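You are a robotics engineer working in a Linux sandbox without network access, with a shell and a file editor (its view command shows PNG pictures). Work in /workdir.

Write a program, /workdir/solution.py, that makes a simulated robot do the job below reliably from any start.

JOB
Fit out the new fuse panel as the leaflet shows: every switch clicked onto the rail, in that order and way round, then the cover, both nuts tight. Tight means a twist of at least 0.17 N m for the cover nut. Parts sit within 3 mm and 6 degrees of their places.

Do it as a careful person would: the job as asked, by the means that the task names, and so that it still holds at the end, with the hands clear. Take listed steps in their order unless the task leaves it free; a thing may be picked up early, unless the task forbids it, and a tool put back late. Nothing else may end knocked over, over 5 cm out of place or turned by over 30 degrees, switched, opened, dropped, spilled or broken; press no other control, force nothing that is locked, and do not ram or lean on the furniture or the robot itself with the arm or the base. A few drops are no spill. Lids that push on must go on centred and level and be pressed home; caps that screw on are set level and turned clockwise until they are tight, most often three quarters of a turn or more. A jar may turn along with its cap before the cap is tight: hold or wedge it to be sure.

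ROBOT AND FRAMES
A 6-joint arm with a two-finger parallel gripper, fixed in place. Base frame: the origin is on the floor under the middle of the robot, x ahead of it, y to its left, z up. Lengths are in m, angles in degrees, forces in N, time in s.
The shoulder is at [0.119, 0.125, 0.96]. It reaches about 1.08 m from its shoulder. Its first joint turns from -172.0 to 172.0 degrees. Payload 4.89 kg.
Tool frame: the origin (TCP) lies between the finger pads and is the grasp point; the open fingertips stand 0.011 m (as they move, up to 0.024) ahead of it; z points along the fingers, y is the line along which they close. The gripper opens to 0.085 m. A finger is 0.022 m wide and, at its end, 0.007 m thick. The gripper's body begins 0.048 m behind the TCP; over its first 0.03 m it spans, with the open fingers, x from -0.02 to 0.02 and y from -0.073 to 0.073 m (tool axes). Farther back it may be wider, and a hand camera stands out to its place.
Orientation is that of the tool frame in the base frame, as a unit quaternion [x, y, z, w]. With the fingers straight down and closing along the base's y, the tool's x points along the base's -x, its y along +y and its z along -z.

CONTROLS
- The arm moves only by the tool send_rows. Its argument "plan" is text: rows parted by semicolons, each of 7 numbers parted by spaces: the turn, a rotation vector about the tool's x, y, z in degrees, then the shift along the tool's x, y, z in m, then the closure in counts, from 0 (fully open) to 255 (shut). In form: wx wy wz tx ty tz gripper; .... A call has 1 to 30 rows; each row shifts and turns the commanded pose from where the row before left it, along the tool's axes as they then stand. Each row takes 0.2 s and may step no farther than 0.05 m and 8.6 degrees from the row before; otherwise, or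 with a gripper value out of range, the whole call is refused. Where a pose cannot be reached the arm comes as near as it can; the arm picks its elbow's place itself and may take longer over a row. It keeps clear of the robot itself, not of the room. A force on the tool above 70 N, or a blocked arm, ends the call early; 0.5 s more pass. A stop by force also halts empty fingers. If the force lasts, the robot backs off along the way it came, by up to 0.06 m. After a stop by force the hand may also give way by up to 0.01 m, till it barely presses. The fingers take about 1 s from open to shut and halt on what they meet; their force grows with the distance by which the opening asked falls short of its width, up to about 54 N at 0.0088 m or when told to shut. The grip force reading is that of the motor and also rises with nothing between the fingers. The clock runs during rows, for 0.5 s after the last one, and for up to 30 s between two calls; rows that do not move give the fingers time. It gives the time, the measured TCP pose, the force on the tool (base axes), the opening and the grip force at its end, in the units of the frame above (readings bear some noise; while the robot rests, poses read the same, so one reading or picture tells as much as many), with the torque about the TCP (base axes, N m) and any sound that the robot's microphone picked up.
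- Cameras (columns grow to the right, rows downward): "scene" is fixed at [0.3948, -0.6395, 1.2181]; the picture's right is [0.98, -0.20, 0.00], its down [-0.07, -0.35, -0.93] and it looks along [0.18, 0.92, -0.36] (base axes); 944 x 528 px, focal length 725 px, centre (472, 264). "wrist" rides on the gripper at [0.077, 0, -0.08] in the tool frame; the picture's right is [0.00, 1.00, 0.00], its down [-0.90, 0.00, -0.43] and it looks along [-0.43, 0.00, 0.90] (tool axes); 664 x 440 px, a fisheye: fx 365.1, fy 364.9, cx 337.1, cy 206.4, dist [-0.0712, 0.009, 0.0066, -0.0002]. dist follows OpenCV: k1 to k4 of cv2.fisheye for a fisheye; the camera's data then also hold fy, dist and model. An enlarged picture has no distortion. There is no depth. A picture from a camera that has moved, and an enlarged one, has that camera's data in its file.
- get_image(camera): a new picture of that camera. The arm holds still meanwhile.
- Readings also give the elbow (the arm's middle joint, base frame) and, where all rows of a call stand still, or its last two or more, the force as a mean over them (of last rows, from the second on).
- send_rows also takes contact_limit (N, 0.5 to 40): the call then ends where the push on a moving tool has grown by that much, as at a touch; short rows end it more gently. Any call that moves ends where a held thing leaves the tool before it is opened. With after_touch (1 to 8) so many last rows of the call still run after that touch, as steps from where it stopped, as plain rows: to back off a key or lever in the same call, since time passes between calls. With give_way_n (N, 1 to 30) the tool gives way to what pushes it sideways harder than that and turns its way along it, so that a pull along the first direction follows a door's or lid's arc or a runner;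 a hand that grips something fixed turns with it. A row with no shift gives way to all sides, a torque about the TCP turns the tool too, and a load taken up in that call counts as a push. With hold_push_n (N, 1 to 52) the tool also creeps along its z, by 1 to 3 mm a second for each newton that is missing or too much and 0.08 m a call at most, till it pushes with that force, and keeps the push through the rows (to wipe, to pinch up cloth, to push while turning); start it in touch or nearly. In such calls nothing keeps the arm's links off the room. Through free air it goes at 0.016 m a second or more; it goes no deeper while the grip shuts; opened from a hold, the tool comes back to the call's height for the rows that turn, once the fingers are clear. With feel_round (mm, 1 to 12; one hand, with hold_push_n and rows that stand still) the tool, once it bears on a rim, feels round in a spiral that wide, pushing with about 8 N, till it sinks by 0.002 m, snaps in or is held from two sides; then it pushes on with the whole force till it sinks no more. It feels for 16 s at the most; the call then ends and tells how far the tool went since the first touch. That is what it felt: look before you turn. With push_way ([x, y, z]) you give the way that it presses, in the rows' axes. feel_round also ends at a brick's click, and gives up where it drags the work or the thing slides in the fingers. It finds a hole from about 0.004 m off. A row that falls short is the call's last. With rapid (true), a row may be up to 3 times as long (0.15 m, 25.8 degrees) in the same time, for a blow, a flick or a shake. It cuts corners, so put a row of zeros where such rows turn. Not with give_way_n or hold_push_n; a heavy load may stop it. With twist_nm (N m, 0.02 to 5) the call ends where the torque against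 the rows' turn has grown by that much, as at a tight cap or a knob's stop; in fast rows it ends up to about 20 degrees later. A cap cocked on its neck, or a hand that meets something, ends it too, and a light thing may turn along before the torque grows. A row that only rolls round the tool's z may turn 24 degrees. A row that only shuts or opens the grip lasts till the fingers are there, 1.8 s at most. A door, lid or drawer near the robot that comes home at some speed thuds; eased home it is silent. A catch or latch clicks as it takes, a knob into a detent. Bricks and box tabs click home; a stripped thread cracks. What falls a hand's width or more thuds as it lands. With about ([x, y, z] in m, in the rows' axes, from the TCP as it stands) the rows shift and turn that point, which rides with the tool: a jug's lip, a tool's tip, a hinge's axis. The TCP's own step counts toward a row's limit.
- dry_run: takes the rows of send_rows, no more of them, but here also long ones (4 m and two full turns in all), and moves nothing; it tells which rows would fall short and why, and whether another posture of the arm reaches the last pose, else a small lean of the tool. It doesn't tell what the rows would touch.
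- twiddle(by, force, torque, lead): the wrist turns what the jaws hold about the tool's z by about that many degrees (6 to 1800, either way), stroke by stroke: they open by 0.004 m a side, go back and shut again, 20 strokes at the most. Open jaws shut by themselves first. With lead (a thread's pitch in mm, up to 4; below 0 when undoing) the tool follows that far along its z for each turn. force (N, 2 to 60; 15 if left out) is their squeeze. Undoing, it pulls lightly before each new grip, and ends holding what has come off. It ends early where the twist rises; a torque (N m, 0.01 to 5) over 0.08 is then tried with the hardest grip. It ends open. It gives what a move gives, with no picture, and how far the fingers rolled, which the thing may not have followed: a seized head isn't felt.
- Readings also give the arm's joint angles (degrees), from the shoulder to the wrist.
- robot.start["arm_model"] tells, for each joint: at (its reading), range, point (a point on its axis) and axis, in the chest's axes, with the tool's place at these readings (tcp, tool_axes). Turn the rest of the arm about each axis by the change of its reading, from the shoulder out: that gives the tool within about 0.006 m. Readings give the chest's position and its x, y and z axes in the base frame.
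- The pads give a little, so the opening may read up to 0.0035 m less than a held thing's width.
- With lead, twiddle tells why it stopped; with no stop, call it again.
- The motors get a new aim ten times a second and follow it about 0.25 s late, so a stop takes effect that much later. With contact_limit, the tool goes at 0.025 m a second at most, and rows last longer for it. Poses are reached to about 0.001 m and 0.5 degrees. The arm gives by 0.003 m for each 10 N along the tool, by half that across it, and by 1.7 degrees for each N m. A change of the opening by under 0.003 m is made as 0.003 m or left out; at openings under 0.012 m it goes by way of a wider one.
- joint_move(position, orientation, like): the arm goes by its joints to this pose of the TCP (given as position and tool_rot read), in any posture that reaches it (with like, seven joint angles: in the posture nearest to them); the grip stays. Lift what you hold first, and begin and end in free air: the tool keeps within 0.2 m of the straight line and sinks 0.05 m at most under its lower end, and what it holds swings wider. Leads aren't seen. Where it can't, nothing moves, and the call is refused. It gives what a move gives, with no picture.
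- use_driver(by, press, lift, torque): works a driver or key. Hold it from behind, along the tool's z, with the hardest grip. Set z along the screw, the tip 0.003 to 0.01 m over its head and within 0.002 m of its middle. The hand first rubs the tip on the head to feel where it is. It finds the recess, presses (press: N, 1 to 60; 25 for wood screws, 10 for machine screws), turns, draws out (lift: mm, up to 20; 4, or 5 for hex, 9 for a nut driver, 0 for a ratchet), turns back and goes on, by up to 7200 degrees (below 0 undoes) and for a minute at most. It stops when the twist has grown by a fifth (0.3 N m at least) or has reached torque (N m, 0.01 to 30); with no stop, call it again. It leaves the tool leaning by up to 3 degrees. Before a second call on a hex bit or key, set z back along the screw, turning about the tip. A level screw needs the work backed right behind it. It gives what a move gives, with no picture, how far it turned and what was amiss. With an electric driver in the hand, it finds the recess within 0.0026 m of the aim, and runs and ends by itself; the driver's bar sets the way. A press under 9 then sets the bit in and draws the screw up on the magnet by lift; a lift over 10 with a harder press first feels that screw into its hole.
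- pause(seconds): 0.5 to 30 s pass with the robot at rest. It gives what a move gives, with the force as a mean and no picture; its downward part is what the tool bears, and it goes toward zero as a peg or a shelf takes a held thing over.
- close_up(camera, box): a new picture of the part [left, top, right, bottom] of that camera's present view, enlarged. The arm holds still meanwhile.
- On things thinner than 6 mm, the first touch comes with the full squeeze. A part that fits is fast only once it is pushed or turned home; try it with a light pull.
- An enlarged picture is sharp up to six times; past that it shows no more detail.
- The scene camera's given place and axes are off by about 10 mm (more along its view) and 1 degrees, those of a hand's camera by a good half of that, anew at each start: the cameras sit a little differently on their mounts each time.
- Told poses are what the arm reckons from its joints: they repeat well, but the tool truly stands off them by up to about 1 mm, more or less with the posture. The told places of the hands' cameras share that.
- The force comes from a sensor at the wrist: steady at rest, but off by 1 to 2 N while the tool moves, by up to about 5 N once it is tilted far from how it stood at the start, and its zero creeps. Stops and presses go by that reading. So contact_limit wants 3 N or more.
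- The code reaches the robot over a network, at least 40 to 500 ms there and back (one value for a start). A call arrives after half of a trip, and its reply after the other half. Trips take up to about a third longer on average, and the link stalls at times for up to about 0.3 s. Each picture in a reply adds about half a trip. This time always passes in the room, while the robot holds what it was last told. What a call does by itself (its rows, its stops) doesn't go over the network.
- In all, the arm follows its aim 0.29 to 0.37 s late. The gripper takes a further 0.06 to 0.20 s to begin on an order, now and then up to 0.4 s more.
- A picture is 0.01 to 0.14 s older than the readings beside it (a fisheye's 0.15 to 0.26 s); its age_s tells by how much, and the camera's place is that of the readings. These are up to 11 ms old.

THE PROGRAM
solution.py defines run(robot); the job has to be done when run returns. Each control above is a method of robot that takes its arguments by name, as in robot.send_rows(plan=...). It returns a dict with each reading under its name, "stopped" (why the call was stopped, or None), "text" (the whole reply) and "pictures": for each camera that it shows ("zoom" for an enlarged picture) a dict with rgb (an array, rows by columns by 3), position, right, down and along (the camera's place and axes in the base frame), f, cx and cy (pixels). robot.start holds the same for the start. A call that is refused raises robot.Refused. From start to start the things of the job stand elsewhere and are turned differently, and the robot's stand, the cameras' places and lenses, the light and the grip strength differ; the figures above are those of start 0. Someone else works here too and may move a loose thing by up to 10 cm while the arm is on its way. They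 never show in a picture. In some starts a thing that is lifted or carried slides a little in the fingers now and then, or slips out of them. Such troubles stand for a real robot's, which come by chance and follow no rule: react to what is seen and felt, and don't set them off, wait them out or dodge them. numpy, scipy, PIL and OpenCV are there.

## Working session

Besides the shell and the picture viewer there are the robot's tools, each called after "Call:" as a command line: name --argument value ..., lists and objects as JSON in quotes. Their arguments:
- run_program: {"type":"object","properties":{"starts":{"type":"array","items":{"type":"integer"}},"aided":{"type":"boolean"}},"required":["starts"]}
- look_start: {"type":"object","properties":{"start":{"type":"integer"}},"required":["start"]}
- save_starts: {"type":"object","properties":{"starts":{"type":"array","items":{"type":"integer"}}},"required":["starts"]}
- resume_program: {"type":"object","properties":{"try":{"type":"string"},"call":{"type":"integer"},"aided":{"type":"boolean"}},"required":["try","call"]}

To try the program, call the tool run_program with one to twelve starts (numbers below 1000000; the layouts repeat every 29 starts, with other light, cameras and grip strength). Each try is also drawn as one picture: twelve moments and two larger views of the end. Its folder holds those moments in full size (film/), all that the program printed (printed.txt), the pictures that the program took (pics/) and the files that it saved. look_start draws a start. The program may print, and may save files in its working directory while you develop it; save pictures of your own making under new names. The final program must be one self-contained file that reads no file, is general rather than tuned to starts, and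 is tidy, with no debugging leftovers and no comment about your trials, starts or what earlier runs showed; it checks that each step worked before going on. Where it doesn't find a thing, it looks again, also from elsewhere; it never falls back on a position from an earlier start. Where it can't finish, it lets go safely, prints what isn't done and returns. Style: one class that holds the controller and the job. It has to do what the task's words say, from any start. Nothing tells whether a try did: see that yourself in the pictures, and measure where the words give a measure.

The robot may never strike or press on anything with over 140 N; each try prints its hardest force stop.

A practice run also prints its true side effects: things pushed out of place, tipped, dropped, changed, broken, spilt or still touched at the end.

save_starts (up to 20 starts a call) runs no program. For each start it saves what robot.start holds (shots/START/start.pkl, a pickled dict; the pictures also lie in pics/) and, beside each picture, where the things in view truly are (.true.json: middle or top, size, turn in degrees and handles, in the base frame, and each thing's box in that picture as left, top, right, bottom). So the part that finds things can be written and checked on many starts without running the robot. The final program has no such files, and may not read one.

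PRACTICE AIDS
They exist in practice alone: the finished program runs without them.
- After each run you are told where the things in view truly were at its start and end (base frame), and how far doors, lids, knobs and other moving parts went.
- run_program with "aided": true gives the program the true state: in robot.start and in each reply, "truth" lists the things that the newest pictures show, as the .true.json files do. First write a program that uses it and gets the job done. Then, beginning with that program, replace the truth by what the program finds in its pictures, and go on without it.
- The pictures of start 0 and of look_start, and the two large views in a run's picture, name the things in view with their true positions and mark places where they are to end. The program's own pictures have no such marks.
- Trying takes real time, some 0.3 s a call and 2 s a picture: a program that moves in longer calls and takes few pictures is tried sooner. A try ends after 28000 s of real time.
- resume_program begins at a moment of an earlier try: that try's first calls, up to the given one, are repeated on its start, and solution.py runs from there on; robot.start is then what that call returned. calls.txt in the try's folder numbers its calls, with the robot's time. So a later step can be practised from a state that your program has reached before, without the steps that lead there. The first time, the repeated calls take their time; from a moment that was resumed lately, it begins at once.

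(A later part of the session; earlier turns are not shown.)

```bash
cd /workdir && ls && wc -l src/*.py && cat src/a_geom.py src/b_shapes.py
```

```text
__pycache__
dev.py
harness.py
layouts.py
lib.py
m2.py
m3.py
m4.py
measure.py
montage.py
pics
runs
shots
solution.py
src
start0
tmp
  190 src/a_geom.py
  203 src/b_shapes.py
  233 src/c_vision.py
  537 src/d_job.py
 1163 total
"""Fits out the fuse panel: ten switches onto the rail, the cover, two nuts.

Lengths are in mm, angles in degrees, forces in N. A pose is a 4 x 4 matrix in the base frame.
A block is the matrix that maps the cube [-1, 1]^3 onto a box; solids are stacks of blocks.
"""
from functools import cache
from itertools import islice, product
from types import SimpleNamespace

import cv2
import numpy as np
from numpy.linalg import inv, norm
from scipy.ndimage import gaussian_filter1d
from scipy.optimize import least_squares
from scipy.spatial.transform import Rotation


# ---------------------------------------------------------------- geometry

def shift(x=0.0, y=0.0, z=0.0):
    pose = np.eye(4)
    pose[:3, 3] = x, y, z
    return pose


def turn(x=0.0, y=0.0, z=0.0):
    """The pose of a rotation vector."""
    pose = np.eye(4)
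    pose[:3, :3] = cv2.Rodrigues(np.radians([x, y, z]))[0]
    return pose


def screw(six):
    """The pose of a shift and a rotation vector."""
    return shift(*six[:3]) @ turn(*six[3:])


def unscrew(pose):
    return np.r_[pose[:3, 3], Rotation.from_matrix(pose[:3, :3]).as_rotvec(degrees=True)]


def place(pose, points):
    return np.asarray(points, float) @ pose[:3, :3].T + pose[:3, 3]


def heading(vector):
    return np.degrees(np.arctan2(vector[1], vector[0]))


def wrap(angle):
    return (angle + 180) % 360 - 180


def block(x0, x1, y0, y1, z0, z1):
    size = np.abs([x1 - x0, y1 - y0, z1 - z0, 2]) / 2
    return shift((x0 + x1) / 2, (y0 + y1) / 2, (z0 + z1) / 2) @ np.diag(size)


def beam(start, end, side, radius):
    """The block round a link from start to end; side is a unit vector across it."""
    along = (end - start) / norm(end - start)
    box = shift(*(start + end) / 2)
    box[:3, :3] = np.c_[along * (norm(end - start) / 2 + radius), side * radius,
                        np.cross(along, side) * radius]
    return box


def grown(blocks, margin):
    blocks = blocks.copy()
    blocks[:, :3, :3] *= 1 + margin / norm(blocks[:, :3, :3], axis=1, keepdims=True)
    return blocks


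def corners(blocks):
    cube = np.array(list(product((-1, 1), (-1, 1), (-1, 1), (1,))), float)
    return (cube @ blocks.transpose(0, 2, 1))[..., :3].reshape(-1, 3)


def clearance(these, those, enough=60.0):
    """The smallest gap between two solids, by separating axes; below zero where they overlap."""
    extent = [np.abs(solid[:, :3, :3]).sum(2) for solid in (these, those)]
    apart = np.abs(these[:, None, :3, 3] - those[None, :, :3, 3]) - extent[0][:, None] - extent[1]
    i, j = np.nonzero(apart.max(2) < enough)
    if not len(i):
        return enough
    a, b = these[i, :3, :3], those[j, :3, :3]
    ua, ub = a.transpose(0, 2, 1), b.transpose(0, 2, 1)
    axes = np.concatenate([ua, ub, np.cross(ua[:, :, None], ub[:, None]).reshape(-1, 9, 3)], 1)
    axes /= norm(axes, axis=2, keepdims=True) + 1e-9
    between = np.abs(axes @ (these[i, :3, 3] - those[j, :3, 3])[..., None])[..., 0]
    gap = between - np.abs(axes @ a).sum(2) - np.abs(axes @ b).sum(2)
    gap[norm(axes, axis=2) < 0.5] = -np.inf
    return min(enough, gap.max(1).min())


def hidden(points, eye, blocks, skin=0.25):
    """Which points the blocks hide from the eye; a point on a block's own edge isn't hidden."""
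    if not len(blocks):
        return np.zeros(len(points), bool)
    back = inv(blocks)
    limit = (1 - skin / norm(blocks[:, :3, :3], axis=1))[:, None]
    start = points @ back[:, :3, :3].transpose(0, 2, 1) + back[:, None, :3, 3]
    way = (back[:, :3, :3] @ eye + back[:, :3, 3])[:, None] - start + 1e-12
    a, b = (-limit - start) / way, (limit - start) / way
    enter, leave = np.minimum(a, b).max(2), np.maximum(a, b).min(2)
    return (np.minimum(leave, 1) > np.maximum(enter, 0)).any(0)


# ---------------------------------------------------------------- the robot

DOWN = turn(y=180)                                   # fingers down, closing along y
CAMERA = shift(77, 0, -80) @ turn(y=-25.4) @ turn(z=90)
SHOULDER = np.array([60.0, 0.0, 960.0])
UPPER_ARM, FOREARM, WRIST_SIDE, WRIST_AHEAD, HAND_LENGTH = 425.0, 392.2, 133.5, 100.0, 242.0
ROLL_LIMIT = 171.0
WIDEST = 85.0
APPROACH = 60.0                                      # the straight way in to a grip


def fingertip(opening):
    """How far the fingertips stand ahead of the TCP."""
    return np.interp(opening, (0, 28, 40, 52, 64, 75, 85), (24, 23.7, 22.6, 20.7, 18, 14.8, 11))


@cache
def hand_blocks(opening, way_in=0.0):
    """The hand, camera last; with way_in, all that it sweeps as it comes in from that far."""
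    half, tip, wide = opening / 2, fingertip(opening), 64 + opening / 7
    spans = [(-width, width, side * (half + inner), side * (half + outer), tip - far, tip - near)
             for side in (-1, 1) for width, inner, outer, far, near in
             ((11, 0, 7, 38, 0), (8, 0, 14, 38, 5), (15, 0, 21, 46, 29), (18, -8, 34, 66, 42))]
    spans += [(-20, 20, -wide, wide, -100, -48), (-39, 39, -39, 39, -300, -98),
              (-57, -30, -20, 20, -128, -83), (38, 103, -16, 16, -130, -82)]
    return np.array([block(*span[:4], span[4] - way_in, span[5]) for span in spans])


def posture(tool):
    """The last joint's angle and the links' blocks for a tool pose; None if it is out of reach."""
    wrist = tool[:3, 3] - HAND_LENGTH * tool[:3, 2] - SHOULDER
    if norm(wrist[:2]) < 2 * WRIST_SIDE:
        return None
    pan = np.arctan2(wrist[1], wrist[0]) - np.arcsin(WRIST_SIDE / norm(wrist[:2]))
    out, side = np.array([np.cos(pan), np.sin(pan), 0]), np.array([-np.sin(pan), np.cos(pan), 0])
    ahead = np.cross(tool[:3, 2], side)
    if norm(ahead) < 0.35:
        return None
    ahead /= norm(ahead)
    knee = wrist - WRIST_AHEAD * ahead
    end = knee - WRIST_SIDE * side
    if not 250 < norm(end) < 803 or ahead @ out < 0.2:
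        return None
    roll = np.degrees(np.arctan2(tool[:3, 0] @ np.cross(ahead, tool[:3, 2]), -tool[:3, 0] @ ahead))
    if abs(roll) > ROLL_LIMIT + 2:
        return None
    rise = np.arctan2(end[2], end @ out) + np.arccos(
        (UPPER_ARM ** 2 + end @ end - FOREARM ** 2) / (2 * UPPER_ARM * norm(end)))
    if pan > np.radians(30) and rise > np.radians(103):     # the elbow would meet the body
        return None
    elbow = UPPER_ARM * (np.cos(rise) * out + [0, 0, np.sin(rise)])
    links = [beam(elbow, end, side, 58), beam(end, knee, ahead, 45), beam(knee, wrist, side, 42)]
    return SimpleNamespace(roll=roll, stretch=norm(end), links=shift(*SHOULDER) @ np.array(links))


def lean_and_yaw(tool):
    """Splits a tool pose into a lean (a level rotation vector) and a yaw of the hanging tool."""
    axis = np.cross([0, 0, -1], tool[:3, 2])
    lean = axis / (norm(axis) + 1e-12) * np.degrees(np.arctan2(norm(axis), -tool[2, 2]))
    return lean, heading((turn(*-lean) @ tool @ DOWN)[:3, 0])


def glide(start, goal, step=45.0):
    """Reachable poses on the straight way to the goal, turning as the last joint allows."""
    (lean0, yaw0), (lean1, yaw1) = lean_and_yaw(start), lean_and_yaw(goal)
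    move, short = goal[:3, 3] - start[:3, 3], wrap(yaw1 - yaw0)
    for swing in (short, short - np.copysign(360, short)):
        count = int(max(norm(move) / step, np.hypot(norm(lean1 - lean0), swing) / 7.5)) + 1
        poses = [shift(*start[:3, 3] + t * move) @ turn(*lean0 + t * (lean1 - lean0))
                 @ turn(z=yaw0 + t * swing) @ DOWN for t in np.arange(1, count + 1) / count]
        arms = [posture(pose) for pose in poses]
        if all(arms):
            rolls = [arm.roll for arm in [posture(start)] + arms if arm]
            if np.abs(np.diff(rolls)).max(initial=0) < 90:
                return poses
    return None


def viewpoint(target, distance, yaw, slant):
    """The tool pose whose camera looks at the target, slant off the vertical."""
    eye = shift(*target) @ turn(z=yaw) @ DOWN @ turn(y=-slant) @ turn(z=90) @ shift(z=-distance)
    return eye @ inv(CAMERA)


# ---------------------------------------------------------------- the things

ORDER = ('red', 'black', 'grey', 'grey', 'blue', 'blue', 'orange', 'green', 'yellow', 'green')
LABELS = {'red': (0.75, 0.30, 0.29), 'black': (0.33, 0.32, 0.31), 'grey': (0.56, 0.57, 0.59),
          'blue': (0.38, 0.51, 0.82), 'orange': (1.06, 0.71, 0.40), 'green': (0.40, 0.66, 0.41),
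          'yellow': (1.04, 0.93, 0.44)}  # as shares of the body's white
WIDE = ('red', 'black')                 # the main switch and the earth trip take two ways each
WAY = 18.2                              # pitch along the rail
BOARD, FLOOR, SEAT, RAIL_TOP, STOP_TOP, RIM = 11.0, 16.6, 17.5, 22.6, 44.8, 65.9
STUD_X, STUD_TOP = 135.0, 83.0
SHOULDER_TOP, NOSE_TOP, LEVER_TOP = 47.0, 69.0, 77.0
NUT_HEIGHT, THREAD = 14.0, 0.8


def loop(points):
    return list(zip(points, points[1:] + points[:1]))


def rectangle(x0, x1, y0, y1, z):
    return loop([(x0, y0, z), (x1, y0, z), (x1, y1, z), (x0, y1, z)])


def circle(x, y, z, radius, sides=12):
    """Short chords that touch the circle in their middles."""
    angles = np.arange(sides) * 2 * np.pi / sides
    outer = radius / np.cos(np.pi / sides)
    return loop([(x + outer * np.cos(a), y + outer * np.sin(a), z) for a in angles])


def prism(profile, half):
    """The edges of a (y, z) profile drawn out along x."""
    ends = [[(x, y, z) for y, z in profile] for x in (-half, half)]
    return loop(ends[0]) + loop(ends[1]) + list(zip(*ends))


def cylinder(x, y, z0, z1, radius):
    return [shift(x, y) @ turn(z=a) @ block(-0.92 * radius, 0.92 * radius, -0.38 * radius,
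                                           0.38 * radius, z0, z1) for a in (0, 45, 90, 135)]


def shape(edges, blocks, spacing, lines=()):
    """A thing as points along its edges and thin dark lines, and as a solid."""
    points, tangents, is_line = [], [], []
    for index, (a, b) in enumerate(np.array(list(edges) + list(lines), float)):
        count = max(1, int(norm(b - a) / spacing))
        points += [a + (b - a) * (i + 0.5) / count for i in range(count)]
        tangents += [(b - a) / norm(b - a)] * count
        is_line += [index >= len(edges)] * count
    blocks = np.array(blocks)
    low, high = corners(blocks).min(0), corners(blocks).max(0)
    return SimpleNamespace(points=np.array(points), tangents=np.array(tangents), blocks=blocks,
                           is_line=np.array(is_line), middle=(low + high) / 2,
                           radius=norm(high - low) / 2)


def joined(things, poses):
    """Several shapes as one, with the middle of the first."""
    whole = SimpleNamespace(**vars(things[0]))
    pairs = list(zip(things, poses))
    whole.points = np.concatenate([place(pose, thing.points) for thing, pose in pairs])
    whole.tangents = np.concatenate([thing.tangents @ pose[:3, :3].T for thing, pose in pairs])
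    whole.blocks = np.concatenate([pose @ thing.blocks for thing, pose in pairs])
    whole.is_line = np.concatenate([thing.is_line for thing in things])
    return whole


def switch_shape(ways):
    """Origin under the middle, x along the rail, the lever towards -y."""
    half = ways * WAY / 2 - 0.27
    body = [(-41.5, 0), (-18, 0), (-18, 5), (18, 5), (18, 0), (41.5, 0), (41.5, SHOULDER_TOP),
            (-41.5, SHOULDER_TOP)]
    nose = [(-22.5, SHOULDER_TOP), (22.5, SHOULDER_TOP), (22.5, NOSE_TOP), (-22.5, NOSE_TOP)]
    lever = [(-17.5, NOSE_TOP), (-11.5, NOSE_TOP), (-11.5, LEVER_TOP), (-17.5, LEVER_TOP)]
    edges = prism(body, half) + prism(nose, half - 0.25) + prism(lever, half - 1.3)
    for x, y in product(WAY * (np.arange(ways) - (ways - 1) / 2), (-32, 32)):
        edges += circle(x, y, SHOULDER_TOP, 3.5, 8)
    blocks = [block(-half, half, -41.5, 41.5, 5, SHOULDER_TOP),
              block(-half, half, -41.5, -18, 0, 6), block(-half, half, 18, 41.5, 0, 6),
              block(0.25 - half, half - 0.25, -22.5, 22.5, SHOULDER_TOP - 1, NOSE_TOP),
              block(1.3 - half, half - 1.3, -17.5, -11.5, NOSE_TOP - 1, LEVER_TOP)]
    switch = shape(edges, blocks, 3.0)
    switch.half = half
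    return switch


def box_shape():
    """Origin on the table under the middle, x from the first way to the last."""
    edges = (rectangle(-155, 155, -70, 70, RIM) + rectangle(-152.2, 152.2, -67.2, 67.2, RIM)
             + rectangle(-175, 175, -80, 80, BOARD))
    blocks = [block(-175, 175, -80, 80, 0, BOARD), block(-155, 155, -70, 70, 1, FLOOR),
              block(-110, 110, -17.2, 17.2, FLOOR - 1, RAIL_TOP)]
    lines = []
    for s in (-1, 1):
        edges += [((-105, 17.2 * s, RAIL_TOP), (105, 17.2 * s, RAIL_TOP))]
        edges += rectangle(109.8 * s, 116.9 * s, -22, 22, STOP_TOP)
        lines += [((WAY * i, 24 * s, FLOOR), (WAY * i, 62 * s, FLOOR)) for i in range(-5, 6)]
        blocks += [block(-155, 155, 67.2 * s, 70 * s, BOARD, RIM),
                   block(152.2 * s, 155 * s, -70, 70, BOARD, RIM),
                   block(109.8 * s, 116.9 * s, -22, 22, FLOOR - 1, STOP_TOP),
                   block(128 * s, 142 * s, -7, 7, FLOOR - 1, RIM),
                   block(132.5 * s, 137.5 * s, -2.5, 2.5, RIM - 1, STUD_TOP)]
    return shape(edges, blocks, 5.0, lines)


def cover_shape():
    """Origin under the middle, the label bar towards +y."""
    edges = (rectangle(-155, 155, -70, 70, 3) + rectangle(-110.2, 110.2, -23.3, 23.3, 3)
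             + prism([(39, 3), (53, 3), (53, 19), (39, 19)], 108.5))
    blocks = [block(-108.5, 108.5, 39, 53, 2, 19)]
    for s in (-1, 1):
        edges += circle(STUD_X * s, 0, 3, 3.3)
        blocks += [block(-155, 155, 23.3 * s, 70 * s, 0, 3),
                   block(110.2 * s, 155 * s, -70, 70, 0, 3)]
    return shape(edges, blocks, 5.0)


def nut_shape():
    edges = [edge for z in (0, NUT_HEIGHT)
             for edge in circle(0, 0, z, 11.9, 36) + circle(0, 0, z, 2.8, 10)]
    return shape(edges, cylinder(0, 0, 0, NUT_HEIGHT, 11.9), 3.0)


def leaflet_shape():
    """Origin on the table at the middle of the sheet's lower edge; it leans back towards +y."""
    lean = shift(z=6) @ turn(x=60)
    edges = [place(lean, edge) for edge in rectangle(-210, 210, 0, 297, 0)]
    return shape(edges, [lean @ block(-210, 210, 0, 297, -4, 0), block(-210, 210, 1, 193, 0, 5)], 10.0)


BREAKER, DOUBLE = switch_shape(1), switch_shape(2)
BOX, COVER, NUT, LEAFLET = box_shape(), cover_shape(), nut_shape(), leaflet_shape()


def resting(thing, rotation):
    """The pose, so turned, in which a shape rests on z = 0 with its middle over the origin."""
    x, y, _ = place(rotation, thing.middle)
    return shift(-x, -y, -corners(rotation @ thing.blocks)[:, 2].min()) @ rotation


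def shape_of(kind):
    return {'nut': NUT, 'cover': COVER}.get(kind, DOUBLE if kind in WIDE else BREAKER)


def slot_of(index):
    """The pose in the box of the switch with this place in the order."""
    ways = [2 if kind in WIDE else 1 for kind in ORDER]
    return shift(WAY * (sum(ways[:index]) + ways[index] / 2 - 6), 0, SEAT)


# ---------------------------------------------------------------- grips

def grip_at(tips, width, merit=0.0):
    """A grip with the fingertips at this pose in a thing's frame."""
    return SimpleNamespace(tool=tips @ shift(z=-fingertip(width)), width=width, opening=width + 9,
                           merit=merit)


def fitting_grips(kind):
    """The grips from straight above in which a thing can be fitted."""
    if kind == 'nut':
        return [grip_at(shift(z=3) @ turn(z=yaw) @ DOWN, 24) for yaw in range(0, 360, 20)]
    if kind == 'cover':
        return [grip_at(shift(0, 46, 5.5) @ turn(z=yaw) @ DOWN, 14) for yaw in (0, 180)]
    aside = 0 if kind in WIDE else 4.5          # keeps the fingers off the switch to the left
    return [grip_at(shift(aside, 0, SHOULDER_TOP + 1.8) @ turn(z=yaw) @ DOWN, 45, merit)
            for yaw, merit in ((0, 0.5), (180, 0.0))]


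@cache
def moving_grips(kind):
    """All grips for moving a thing: a list for each way of coming at it, the firmest first."""
    thing = shape_of(kind)
    if kind == 'nut':
        faces = [(shift(z=7) @ turn(z=yaw), 24, 2, 7, 25) for yaw in range(0, 180, 30)]
    else:
        faces = [(shift(z=58), 45, thing.half, 11, 130),
                 (shift(z=46) @ turn(z=90), 2 * thing.half, 22, 23, 250)]
        faces += [(shift(0, y, 23.5) @ turn(x=90), 47, thing.half, 9.5, 160) for y in (-32, 32)]
    groups = []
    for (frame, width, half_x, half_z, least), angle in product(faces, range(0, 360, 10)):
        face = np.array(list(product(np.arange(1 - half_x, half_x, 2), [0],
                                     np.arange(1 - half_z, half_z, 2))))
        x, _, z = place(inv(turn(y=angle) @ DOWN), face).T
        options = []
        for depth in range(-8, 15, 2):
            areas = [(4 * ((np.abs(x - side) < 11) & (z < depth)).sum() - abs(side) / 4, side)
                     for side in range(-15, 16, 3)]
            for area, side in sorted(areas, reverse=True):
                if area < least:
                    break
                grip = grip_at(frame @ turn(y=angle) @ DOWN @ shift(side, 0, depth), width,
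                               min(area / least, 2) - 2)
                hand = hand_blocks(grip.opening, APPROACH)
                if clearance(grip.tool @ shift(z=1.3) @ hand, thing.blocks, 2) > 1.4:
                    options.append(grip)
                    break
        options.sort(key=lambda grip: -grip.merit)
        if options:
            groups += [options, [SimpleNamespace(**{**vars(grip), 'tool': grip.tool @ turn(z=180)})
                                 for grip in options]]
    return groups
```

```bash
cd /workdir && cat src/c_vision.py harness.py lib.py
```

```text
# ---------------------------------------------------------------- vision

NOTHING = np.zeros((0, 4, 4))


def make_view(picture, hand):
    """A pinhole picture with its camera's pose and the blocks of the hand in front of it."""
    told = shift(*np.array(picture['position']) * 1000)
    axes = np.c_[picture['right'], picture['down'], picture['along']]
    told[:3, :3] = Rotation.from_matrix(axes).as_matrix()
    lens = np.array([[picture['f'], 0, picture['cx'] - 0.5], [0, picture['f'], picture['cy'] - 0.5],
                     [0, 0, 1]])
    return SimpleNamespace(rgb=np.asarray(picture['rgb'], np.float32), told=told, pose=told,
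                           lens=lens, hand=hand)


def project(view, points):
    ray = place(inv(view.pose), points) @ view.lens.T
    return (ray[..., :2] / np.maximum(ray[..., 2:], 1e-3)).astype(np.float32)


def sample(view, points):
    """The colours at an array of points (rows, columns, 3)."""
    return cv2.remap(view.rgb, project(view, points), None, cv2.INTER_LINEAR,
                     borderMode=cv2.BORDER_REPLICATE)


def in_sight(view, points, blocks):
    pixels = project(view, points)
    seen = ((pixels > 3) & (pixels < np.array(view.rgb.shape[1::-1]) - 4)).all(1)
    seen[seen] = ~hidden(points[seen], view.pose[:3, 3], np.concatenate([blocks, view.hand]))
    return seen


def edge_candidates(view, thing, pose, reach, others):
    """For each edge point in sight, the strongest edges that the picture shows to either side."""
    points, tangents = place(pose, thing.points), thing.tangents @ pose[:3, :3].T
    rays = points - view.pose[:3, 3]
    normals = np.cross(rays / norm(rays, axis=1, keepdims=True), tangents)
    use = in_sight(view, points, np.concatenate([pose @ thing.blocks, others]))
    use &= norm(normals, axis=1) > 0.35
    if use.sum() < 8:
        return None
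    points, tangents, normals = points[use], tangents[use], normals[use]
    normals /= norm(normals, axis=1, keepdims=True)
    pixel = np.median(rays[use] @ view.pose[:3, 2]) / view.lens[0, 0]
    blur = max(0.7 * pixel, 0.15, reach / 45)
    across = np.arange(-int(reach / blur * 1.5) - 4, int(reach / blur * 1.5) + 5) * blur / 1.5
    strip = points[:, None] + across[:, None] * normals[:, None]
    profile = np.mean([sample(view, strip + t * max(pixel, 0.3) * tangents[:, None])
                       for t in (-1.5, -0.5, 0.5, 1.5)], 0)
    step = norm(gaussian_filter1d(profile, 1.5, axis=1, order=1), axis=2) * 2.6
    dip = gaussian_filter1d(profile.mean(2), max(1.5, 0.5 / blur), axis=1)
    dip = np.maximum(gaussian_filter1d(profile.mean(2), 4 + 1.5 / blur, axis=1) - dip, 0) * 2
    contrast = np.where(thing.is_line[use, None], dip, step)
    before, here, after = contrast[:, :-2], contrast[:, 1:-1], contrast[:, 2:]
    peak = np.where((here > before) & (here >= after), here, 0)
    fine = (before - after) / np.minimum(2 * (before - 2 * here + after), -1e-6)
    best = np.argsort(-peak, axis=1)[:, :7]
    strength = np.take_along_axis(peak, best, 1)
    offsets = np.take_along_axis(across[1:-1] + fine.clip(-1, 1) * blur / 1.5, best, 1)
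    return points, normals, offsets, strength ** 2 / (strength ** 2 + 14 ** 2), np.full(len(points), pixel)


def fit(thing, pose, views, slack, others=NOTHING, frame=None, grain=0.25):
    """Moves a shape, by about slack (three shifts, three turns, in the frame), onto its edges.

    Returns the pose, the share of the edge points in sight that the pictures bear out, and
    their number. grain is how closely the edges are expected to agree.
    """
    frame = shift(*place(pose, thing.middle)) if frame is None else frame
    slack = np.maximum(slack, 1e-3)
    wide = 1.5 * (slack[:3].max() + np.radians(slack[3:].max()) * thing.radius)
    total, support, count = np.zeros(6), 0.0, 0
    for first, reach in ((True, wide), (False, min(wide, 2.5)), (False, 0)):
        found = [edge_candidates(view, thing, pose, reach + 3 * grain + 1, others) for view in views]
        if not any(found):
            return pose, 0.0, 0
        points, normals, offsets, weights, pixels = map(np.concatenate, zip(*filter(None, found)))
        normals = normals @ frame[:3, :3]
        rows = np.c_[normals, np.radians(np.cross(place(inv(frame), points), normals))]
        tight = np.maximum(0.8 * pixels, grain)[:, None]

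        def agreement(moves, width, every=1):
            miss = offsets[::every] - (moves @ rows[::every].T)[..., None]
            return weights[::every] * np.maximum(1 - (miss / (2.5 * width[::every])) ** 2, 0) ** 2

        def settle(move, widths):
            for width in widths:
                votes = agreement(move, np.maximum(tight, width))
                aims = (votes * offsets).sum(1) / (votes.sum(1) + 1e-9)
                pull = rows.T * votes.max(1) / np.maximum(tight[:, 0], width) ** 2 / 4
                move = np.linalg.solve(pull @ rows + np.diag(slack ** -2.0),
                                       pull @ aims - total / slack ** 2)
            return move

        starts, coarse = np.zeros((1, 6)), reach / 9
        if first:
            tries = np.random.default_rng(0).uniform(-1.2, 1.2, (1500, 6)) * slack
            merit = agreement(tries, np.maximum(tight, coarse), len(rows) // 200 + 1).max(2).mean(1)
            starts = np.r_[starts, tries[np.argsort(-merit)[:6]]]
        moves = np.array([settle(start, coarse * np.array([1, 1, 0.7, 0.5, 0.3, 0.2, 0, 0]))
                          for start in starts])
        merit = agreement(moves, tight).max(2).mean(1)
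        best = np.argmax(merit - 0.004 * (((total + moves) / slack) ** 2).sum(1))
        pose = frame @ screw(moves[best]) @ inv(frame) @ pose
        total, support, count = total + moves[best], merit[best], len(rows)
    return pose, support, count


def level_grid(frame, size, cell):
    """A grid of cells (columns along x) that lies level and centred in the frame."""
    columns, rows = (int(length / cell) for length in size)
    return SimpleNamespace(frame=frame @ shift(-size[0] / 2, -size[1] / 2), cell=cell,
                           shape=(rows, columns), maps={})


def rectify(view, image, grid, height):
    """The image as it lies on the grid at this height."""
    plane = (inv(view.pose) @ grid.frame @ shift(z=height))[:3, [0, 1, 3]] * [grid.cell, grid.cell, 1]
    return cv2.warpPerspective(image, view.lens @ plane, grid.shape[::-1],
                               flags=cv2.INTER_LINEAR | cv2.WARP_INVERSE_MAP)


def open_sight(view, blocks):
    """A picture that is 1 where neither the hand nor the blocks stand in the way, else 0."""
    rows, columns = view.rgb.shape[:2]
    u, v = np.meshgrid(np.arange(3, columns, 8), np.arange(3, rows, 8))
    far = place(view.pose, np.c_[u.ravel(), v.ravel(), np.ones(u.size)] @ inv(view.lens).T * 3000)
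    clear = ~hidden(far, view.pose[:3, 3], np.concatenate([blocks, view.hand]))
    clear = cv2.erode(clear.reshape(u.shape).astype(np.float32), np.ones((3, 3)), borderValue=0)
    return cv2.resize(clear, (columns, rows), interpolation=cv2.INTER_NEAREST)


def edge_maps(views, masks, grid, height):
    """How clearly the views show an edge in each cell at this height, for eight directions."""
    if height not in grid.maps:
        total, seen = np.zeros((8, *grid.shape), np.float32), np.full(grid.shape, 0.25, np.float32)
        for view, mask in zip(views, masks):
            pixel = (view.pose[2, 3] - grid.frame[2, 3]) / view.lens[0, 0]
            image = np.log(cv2.GaussianBlur(view.rgb, (0, 0), 0.35 * grid.cell / pixel) + 25)
            image, clear = rectify(view, image, grid, height), rectify(view, mask, grid, height)
            dx, dy = cv2.Scharr(image, -1, 1, 0) / 16, cv2.Scharr(image, -1, 0, 1) / 16
            cos, sin, power = ((a * b).mean(2) for a, b in
                               ((dx + dy, dx - dy), (2 * dx, dy), (np.hypot(dx, dy),) * 2))
            for k in range(8):
                along = cos * np.float32(np.cos(k * np.pi / 4)) + sin * np.float32(np.sin(k * np.pi / 4))
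                total[k] += np.maximum(-2 * along - power, 0) / (power + 0.02) * clear
            seen += clear
        grid.maps[height] = [cv2.dilate(m, cv2.getStructuringElement(cv2.MORPH_CROSS, (3, 3)))
                             for m in total / seen]
    return grid.maps[height]


def sweep(thing, rest, views, masks, grid, count, turn_range=360):
    """The likeliest poses on the grid for a shape that rests so, judged by its upper edges."""
    points, tangents = place(rest, thing.points), thing.tangents @ rest[:3, :3].T
    upper = (np.abs(tangents[:, 2]) < 0.5) & ~thing.is_line
    for x, y in product((-1500, 1500), repeat=2):
        upper &= ~hidden(points, np.array([x, y, 10000.0]), rest @ thing.blocks)
    every = upper.sum() // 70 + 1
    points, tangents = points[upper][::every], tangents[upper][::every]
    pad = int(norm(points[:, :2], axis=1).max() / grid.cell) + 2
    heights = [int(z) for z in np.round(points[:, 2] / 3) * 3]
    maps = {z: [np.pad(m, pad) for m in edge_maps(views, masks, grid, z)] for z in set(heights)}
    best, best_yaw = np.zeros(grid.shape, np.float32), np.zeros(grid.shape, np.float32)
    for yaw in np.arange(0, turn_range, np.degrees(1.8 / pad)):
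        score = np.zeros(grid.shape, np.float32)
        cells = np.round(place(turn(z=yaw), points) / grid.cell).astype(int) + pad
        directions = np.round((heading(tangents.T) + yaw) / 22.5).astype(int) % 8
        for (i, j, _), k, z in zip(cells, directions, heights):
            score += maps[z][k][j:j + grid.shape[0], i:i + grid.shape[1]]
        best_yaw[score > best] = yaw
        best = np.maximum(best, score)
    found = []
    for _ in range(count):
        j, i = np.unravel_index(best.argmax(), grid.shape)
        found.append((best[j, i] / len(points), grid.frame @ shift(i * grid.cell, j * grid.cell)
                      @ turn(z=best_yaw[j, i]) @ rest))
        cv2.circle(best, (int(i), int(j)), int(14 / grid.cell), 0, -1)
    return found


def calibrate(sightings, box):
    """The camera's error on its mount and the box's pose, from (view, box as it sees it) pairs."""
    def unpack(x):
        return screw(x[:6]), shift(*x[6:9]) @ turn(z=x[9])

    def misses(x):
        mount, guess = unpack(x)
        middle = shift(*BOX.middle)
        errors = [unscrew(inv(guess @ middle) @ view.told @ mount @ inv(view.pose) @ seen @ middle)
                  for view, seen in sightings]
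        return np.r_[(np.array(errors) / [0.5, 0.5, 0.5, 0.15, 0.15, 0.08]).ravel(),
                     x[:6] / [8, 8, 15, 1, 1, 1]]

    result = least_squares(misses, np.r_[np.zeros(6), box[:3, 3], heading(box[:3, 0])],
                           loss='soft_l1')
    return *unpack(result.x), np.median(np.abs(result.fun))


def colour_at(thing, pose, spots, views, others):
    """The median colour of these spots of a shape in each view that shows enough of them."""
    points, colours = place(pose, spots), []
    for view in views:
        seen = in_sight(view, points, np.concatenate([pose @ thing.blocks, others]))
        colours.append(np.median(sample(view, points[None, seen])[0], 0) if seen.sum() > 5
                       else np.full(3, np.nan))
    return np.array(colours)


def identify(thing, pose, views, others):
    """What kind of part a shape found here is, by its colour; None if it is none."""
    if thing is NUT:
        spots = [(radius * np.cos(a), radius * np.sin(a), z) for a in np.arange(12) * np.pi / 6
                 for radius, z in ((7.5, -0.2), (12.1, 4), (12.1, 10), (7.5, 14.2))]
        red, _, blue = colour_at(thing, pose, spots, views, others).T
        return 'nut' if ((red - blue) > 0.38 * red).any() else None
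    across = np.linspace(2.5 - thing.half, thing.half - 2.5, 5)
    label = (list(product(across, np.linspace(-20, 20, 14), [NOSE_TOP + 0.3]))
             + list(product(across, (-17.8, -11.2), (72, 75)))
             + list(product(across, (-15.5, -13.5), [LEVER_TOP + 0.3])))
    body = (list(product(across, (-39, -26, 26, 39), [SHOULDER_TOP + 0.3])) if pose[2, 2] > 0.7 else
            list(product((-thing.half, thing.half), np.linspace(-35, 35, 5), (15, 35))))
    shares = np.log((colour_at(thing, pose, label, views, others) + 1)
                    / (colour_at(thing, pose, body, views, others) + 1))
    shares = shares[np.isfinite(shares).all(1)]
    if not len(shares):
        return None
    return min((kind for kind in LABELS if shape_of(kind) is thing),
               key=lambda kind: np.std(np.median(shares, 0) - np.log(LABELS[kind])))
# development wrapper: logs to log.txt in the run folder, saves views and state snapshots
import glob,pickle,time,traceback,builtins,copy
for _f in sorted(glob.glob('/workdir/src/[a-d]_*.py')): exec(compile(open(_f).read(),_f,'exec'))
np.set_printoptions(precision=2,suppress=True,linewidth=200)
LOG=open('log.txt','a',buffering=1)
def log(*a): builtins.print(*a,file=LOG)
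def print(*a): builtins.print(*a); log('PRINT',*a)
_fit=fit
FITLOG=[False]
def fit(thing,pose,views,slack,*a,**k):
    r=_fit(thing,pose,views,slack,*a,**k)
    if FITLOG[0] and r[2]:
        nm={id(BREAKER):'brk',id(DOUBLE):'dbl',id(NUT):'nut',id(COVER):'cov',id(LEAFLET):'leaf'}.get(id(thing),'box')
        log('      fit',nm,'sup %.2f n %d'%r[1:],unscrew(inv(pose)@r[0]))
    return r
class Counter:
    def __init__(s,r): s.r=r; s.n=0; s.start=r.start; s.Refused=r.Refused
    def __getattr__(s,k):
        f=getattr(s.r,k)
        def g(**kw): s.n+=1; return f(**kw)
        return g
class Dev(PanelFitter):
    def __init__(s,robot): PanelFitter.__init__(s,Counter(robot)); s.stock=0
    def rel(s,T): return T if s.box is None else inv(s.box)@T
    def send(s,poses,**k):
        try: return PanelFitter.send(s,poses,**k)
        finally:
            r=s.reply; T=s.rel(s.tool); R=np.eye(3) if s.box is None else s.box[:3,:3]
            log('  #%d t%.0f'%(s.robot.n,r['time']),len(poses),k or '',T[:3,3].round(1),'lag',((s.tool[:3,3]-s.aim[:3,3])@R).round(1),unscrew(s.tool@inv(s.aim))[3:]@R,'F',(s.force@R).round(1),'w%.1f'%s.opening,r.get('heard',''),(r['stopped'] or '')[:50],'SHORT' if 'out of reach' in r['text'] else '')
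    def snapshot(s,tag):
        d={k:v for k,v in vars(s).items() if k not in('robot','reply')}
        pickle.dump(d,open('state_%s_%d.pkl'%(tag,s.robot.n),'wb'))
    def restore(s,path):
        d=pickle.load(open(path,'rb')); vars(s).update(d)
        for p in s.loose+s.fitted: p.shape=shape_of(p.kind)
    def take_stock(s,views):
        t=time.time(); s.stock+=1
        pickle.dump(([SimpleNamespace(**{**vars(v),'rgb':v.rgb.astype('u1')}) for v in views],{k:v for k,v in vars(s).items() if k not in('robot','reply')}),open('stock%d.pkl'%s.stock,'wb'))
        PanelFitter.take_stock(s,views)
        log('STOCK %.1fs'%(time.time()-t),'mount',unscrew(s.mount),'box',s.box[:3,3],'missing',s.missing(),[(p.kind,s.rel(p.pose)[:3,3].round().tolist()) for p in s.loose])
def _wrap(name,fits=False,snap=False):
    base=getattr(PanelFitter,name)
    def f(s,*a,**k):
        if snap: s.snapshot(name+''.join(map(str,a)))
        log(name.upper(),'#%d'%s.robot.n,*[getattr(x,'kind',x) for x in a if isinstance(x,(int,str)) or hasattr(x,'kind')]); t=time.time()
        old=FITLOG[0]; FITLOG[0]=fits or (old and name=='measure_held')
        try: r=base(s,*a,**k)
        finally: FITLOG[0]=old
        if name=='plan_move': log('   plan %.1fs'%(time.time()-t),'width',r[0].width,'grip',unscrew(r[0].tool),'goal',unscrew(s.rel(r[1])))
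        if name=='measure_held': log('   slide',unscrew(s.in_hand@s.grip.tool))
        return r
    setattr(Dev,name,f)
for n in('fit_switch','fit_cover','fit_nut','recover'): _wrap(n,snap=True)
for n in('pick','set_down','plan_move','press_home','let_go'): _wrap(n)
for n in('confirm','sight','measure_held'): _wrap(n,fits=True)
import glob,pickle,time,json
for _f in sorted(glob.glob('/workdir/src/[a-d]_*.py')): exec(compile(open(_f).read(),_f,'exec'))
np.set_printoptions(precision=2,suppress=True,linewidth=170)
def grow(b,m):
    b=b.copy(); b[:,:3,:3]*=1+m/norm(b[:,:3,:3],axis=1,keepdims=True); return b
def dataset(run):
    vs,truth=pickle.load(open(run+'/data.pkl','rb')); out=[]
    for d in vs:
        v=make_view(d['pic'],d['tool']@grow(hand_blocks(d['opening'])[:-1],4)); v.tag=d['tag']; out.append(v)
    return out,truth
def draw(view,items,scale=1,others=np.zeros((0,4,4))):
    im=cv2.resize(view.rgb[:,:,::-1].astype('u1'),None,fx=scale,fy=scale,interpolation=cv2.INTER_CUBIC)
    for th,T,*c in items:
        X=place(T,th.points); ok=in_sight(view,X,np.concatenate([T@th.blocks,others]))
        for u in project(view,X[ok]): cv2.circle(im,tuple(int(x) for x in ((u+.5)*scale-.5)*16),12,c[0] if c else (0,0,255),-1,cv2.LINE_AA,4)
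    return im
def tile(ims,cols,path='/workdir/tmp/a.png',scale=1):
    h=max(i.shape[0] for i in ims);w=max(i.shape[1] for i in ims)
    ims=[np.pad(i,((0,h-i.shape[0]),(0,w-i.shape[1]),(0,0))) for i in ims]
    while len(ims)%cols: ims.append(ims[0]*0)
    m=np.vstack([np.hstack(ims[i:i+cols]) for i in range(0,len(ims),cols)])
    cv2.imwrite(path,cv2.resize(m,None,fx=scale,fy=scale,interpolation=cv2.INTER_AREA))
NONE=np.zeros((0,4,4))
```

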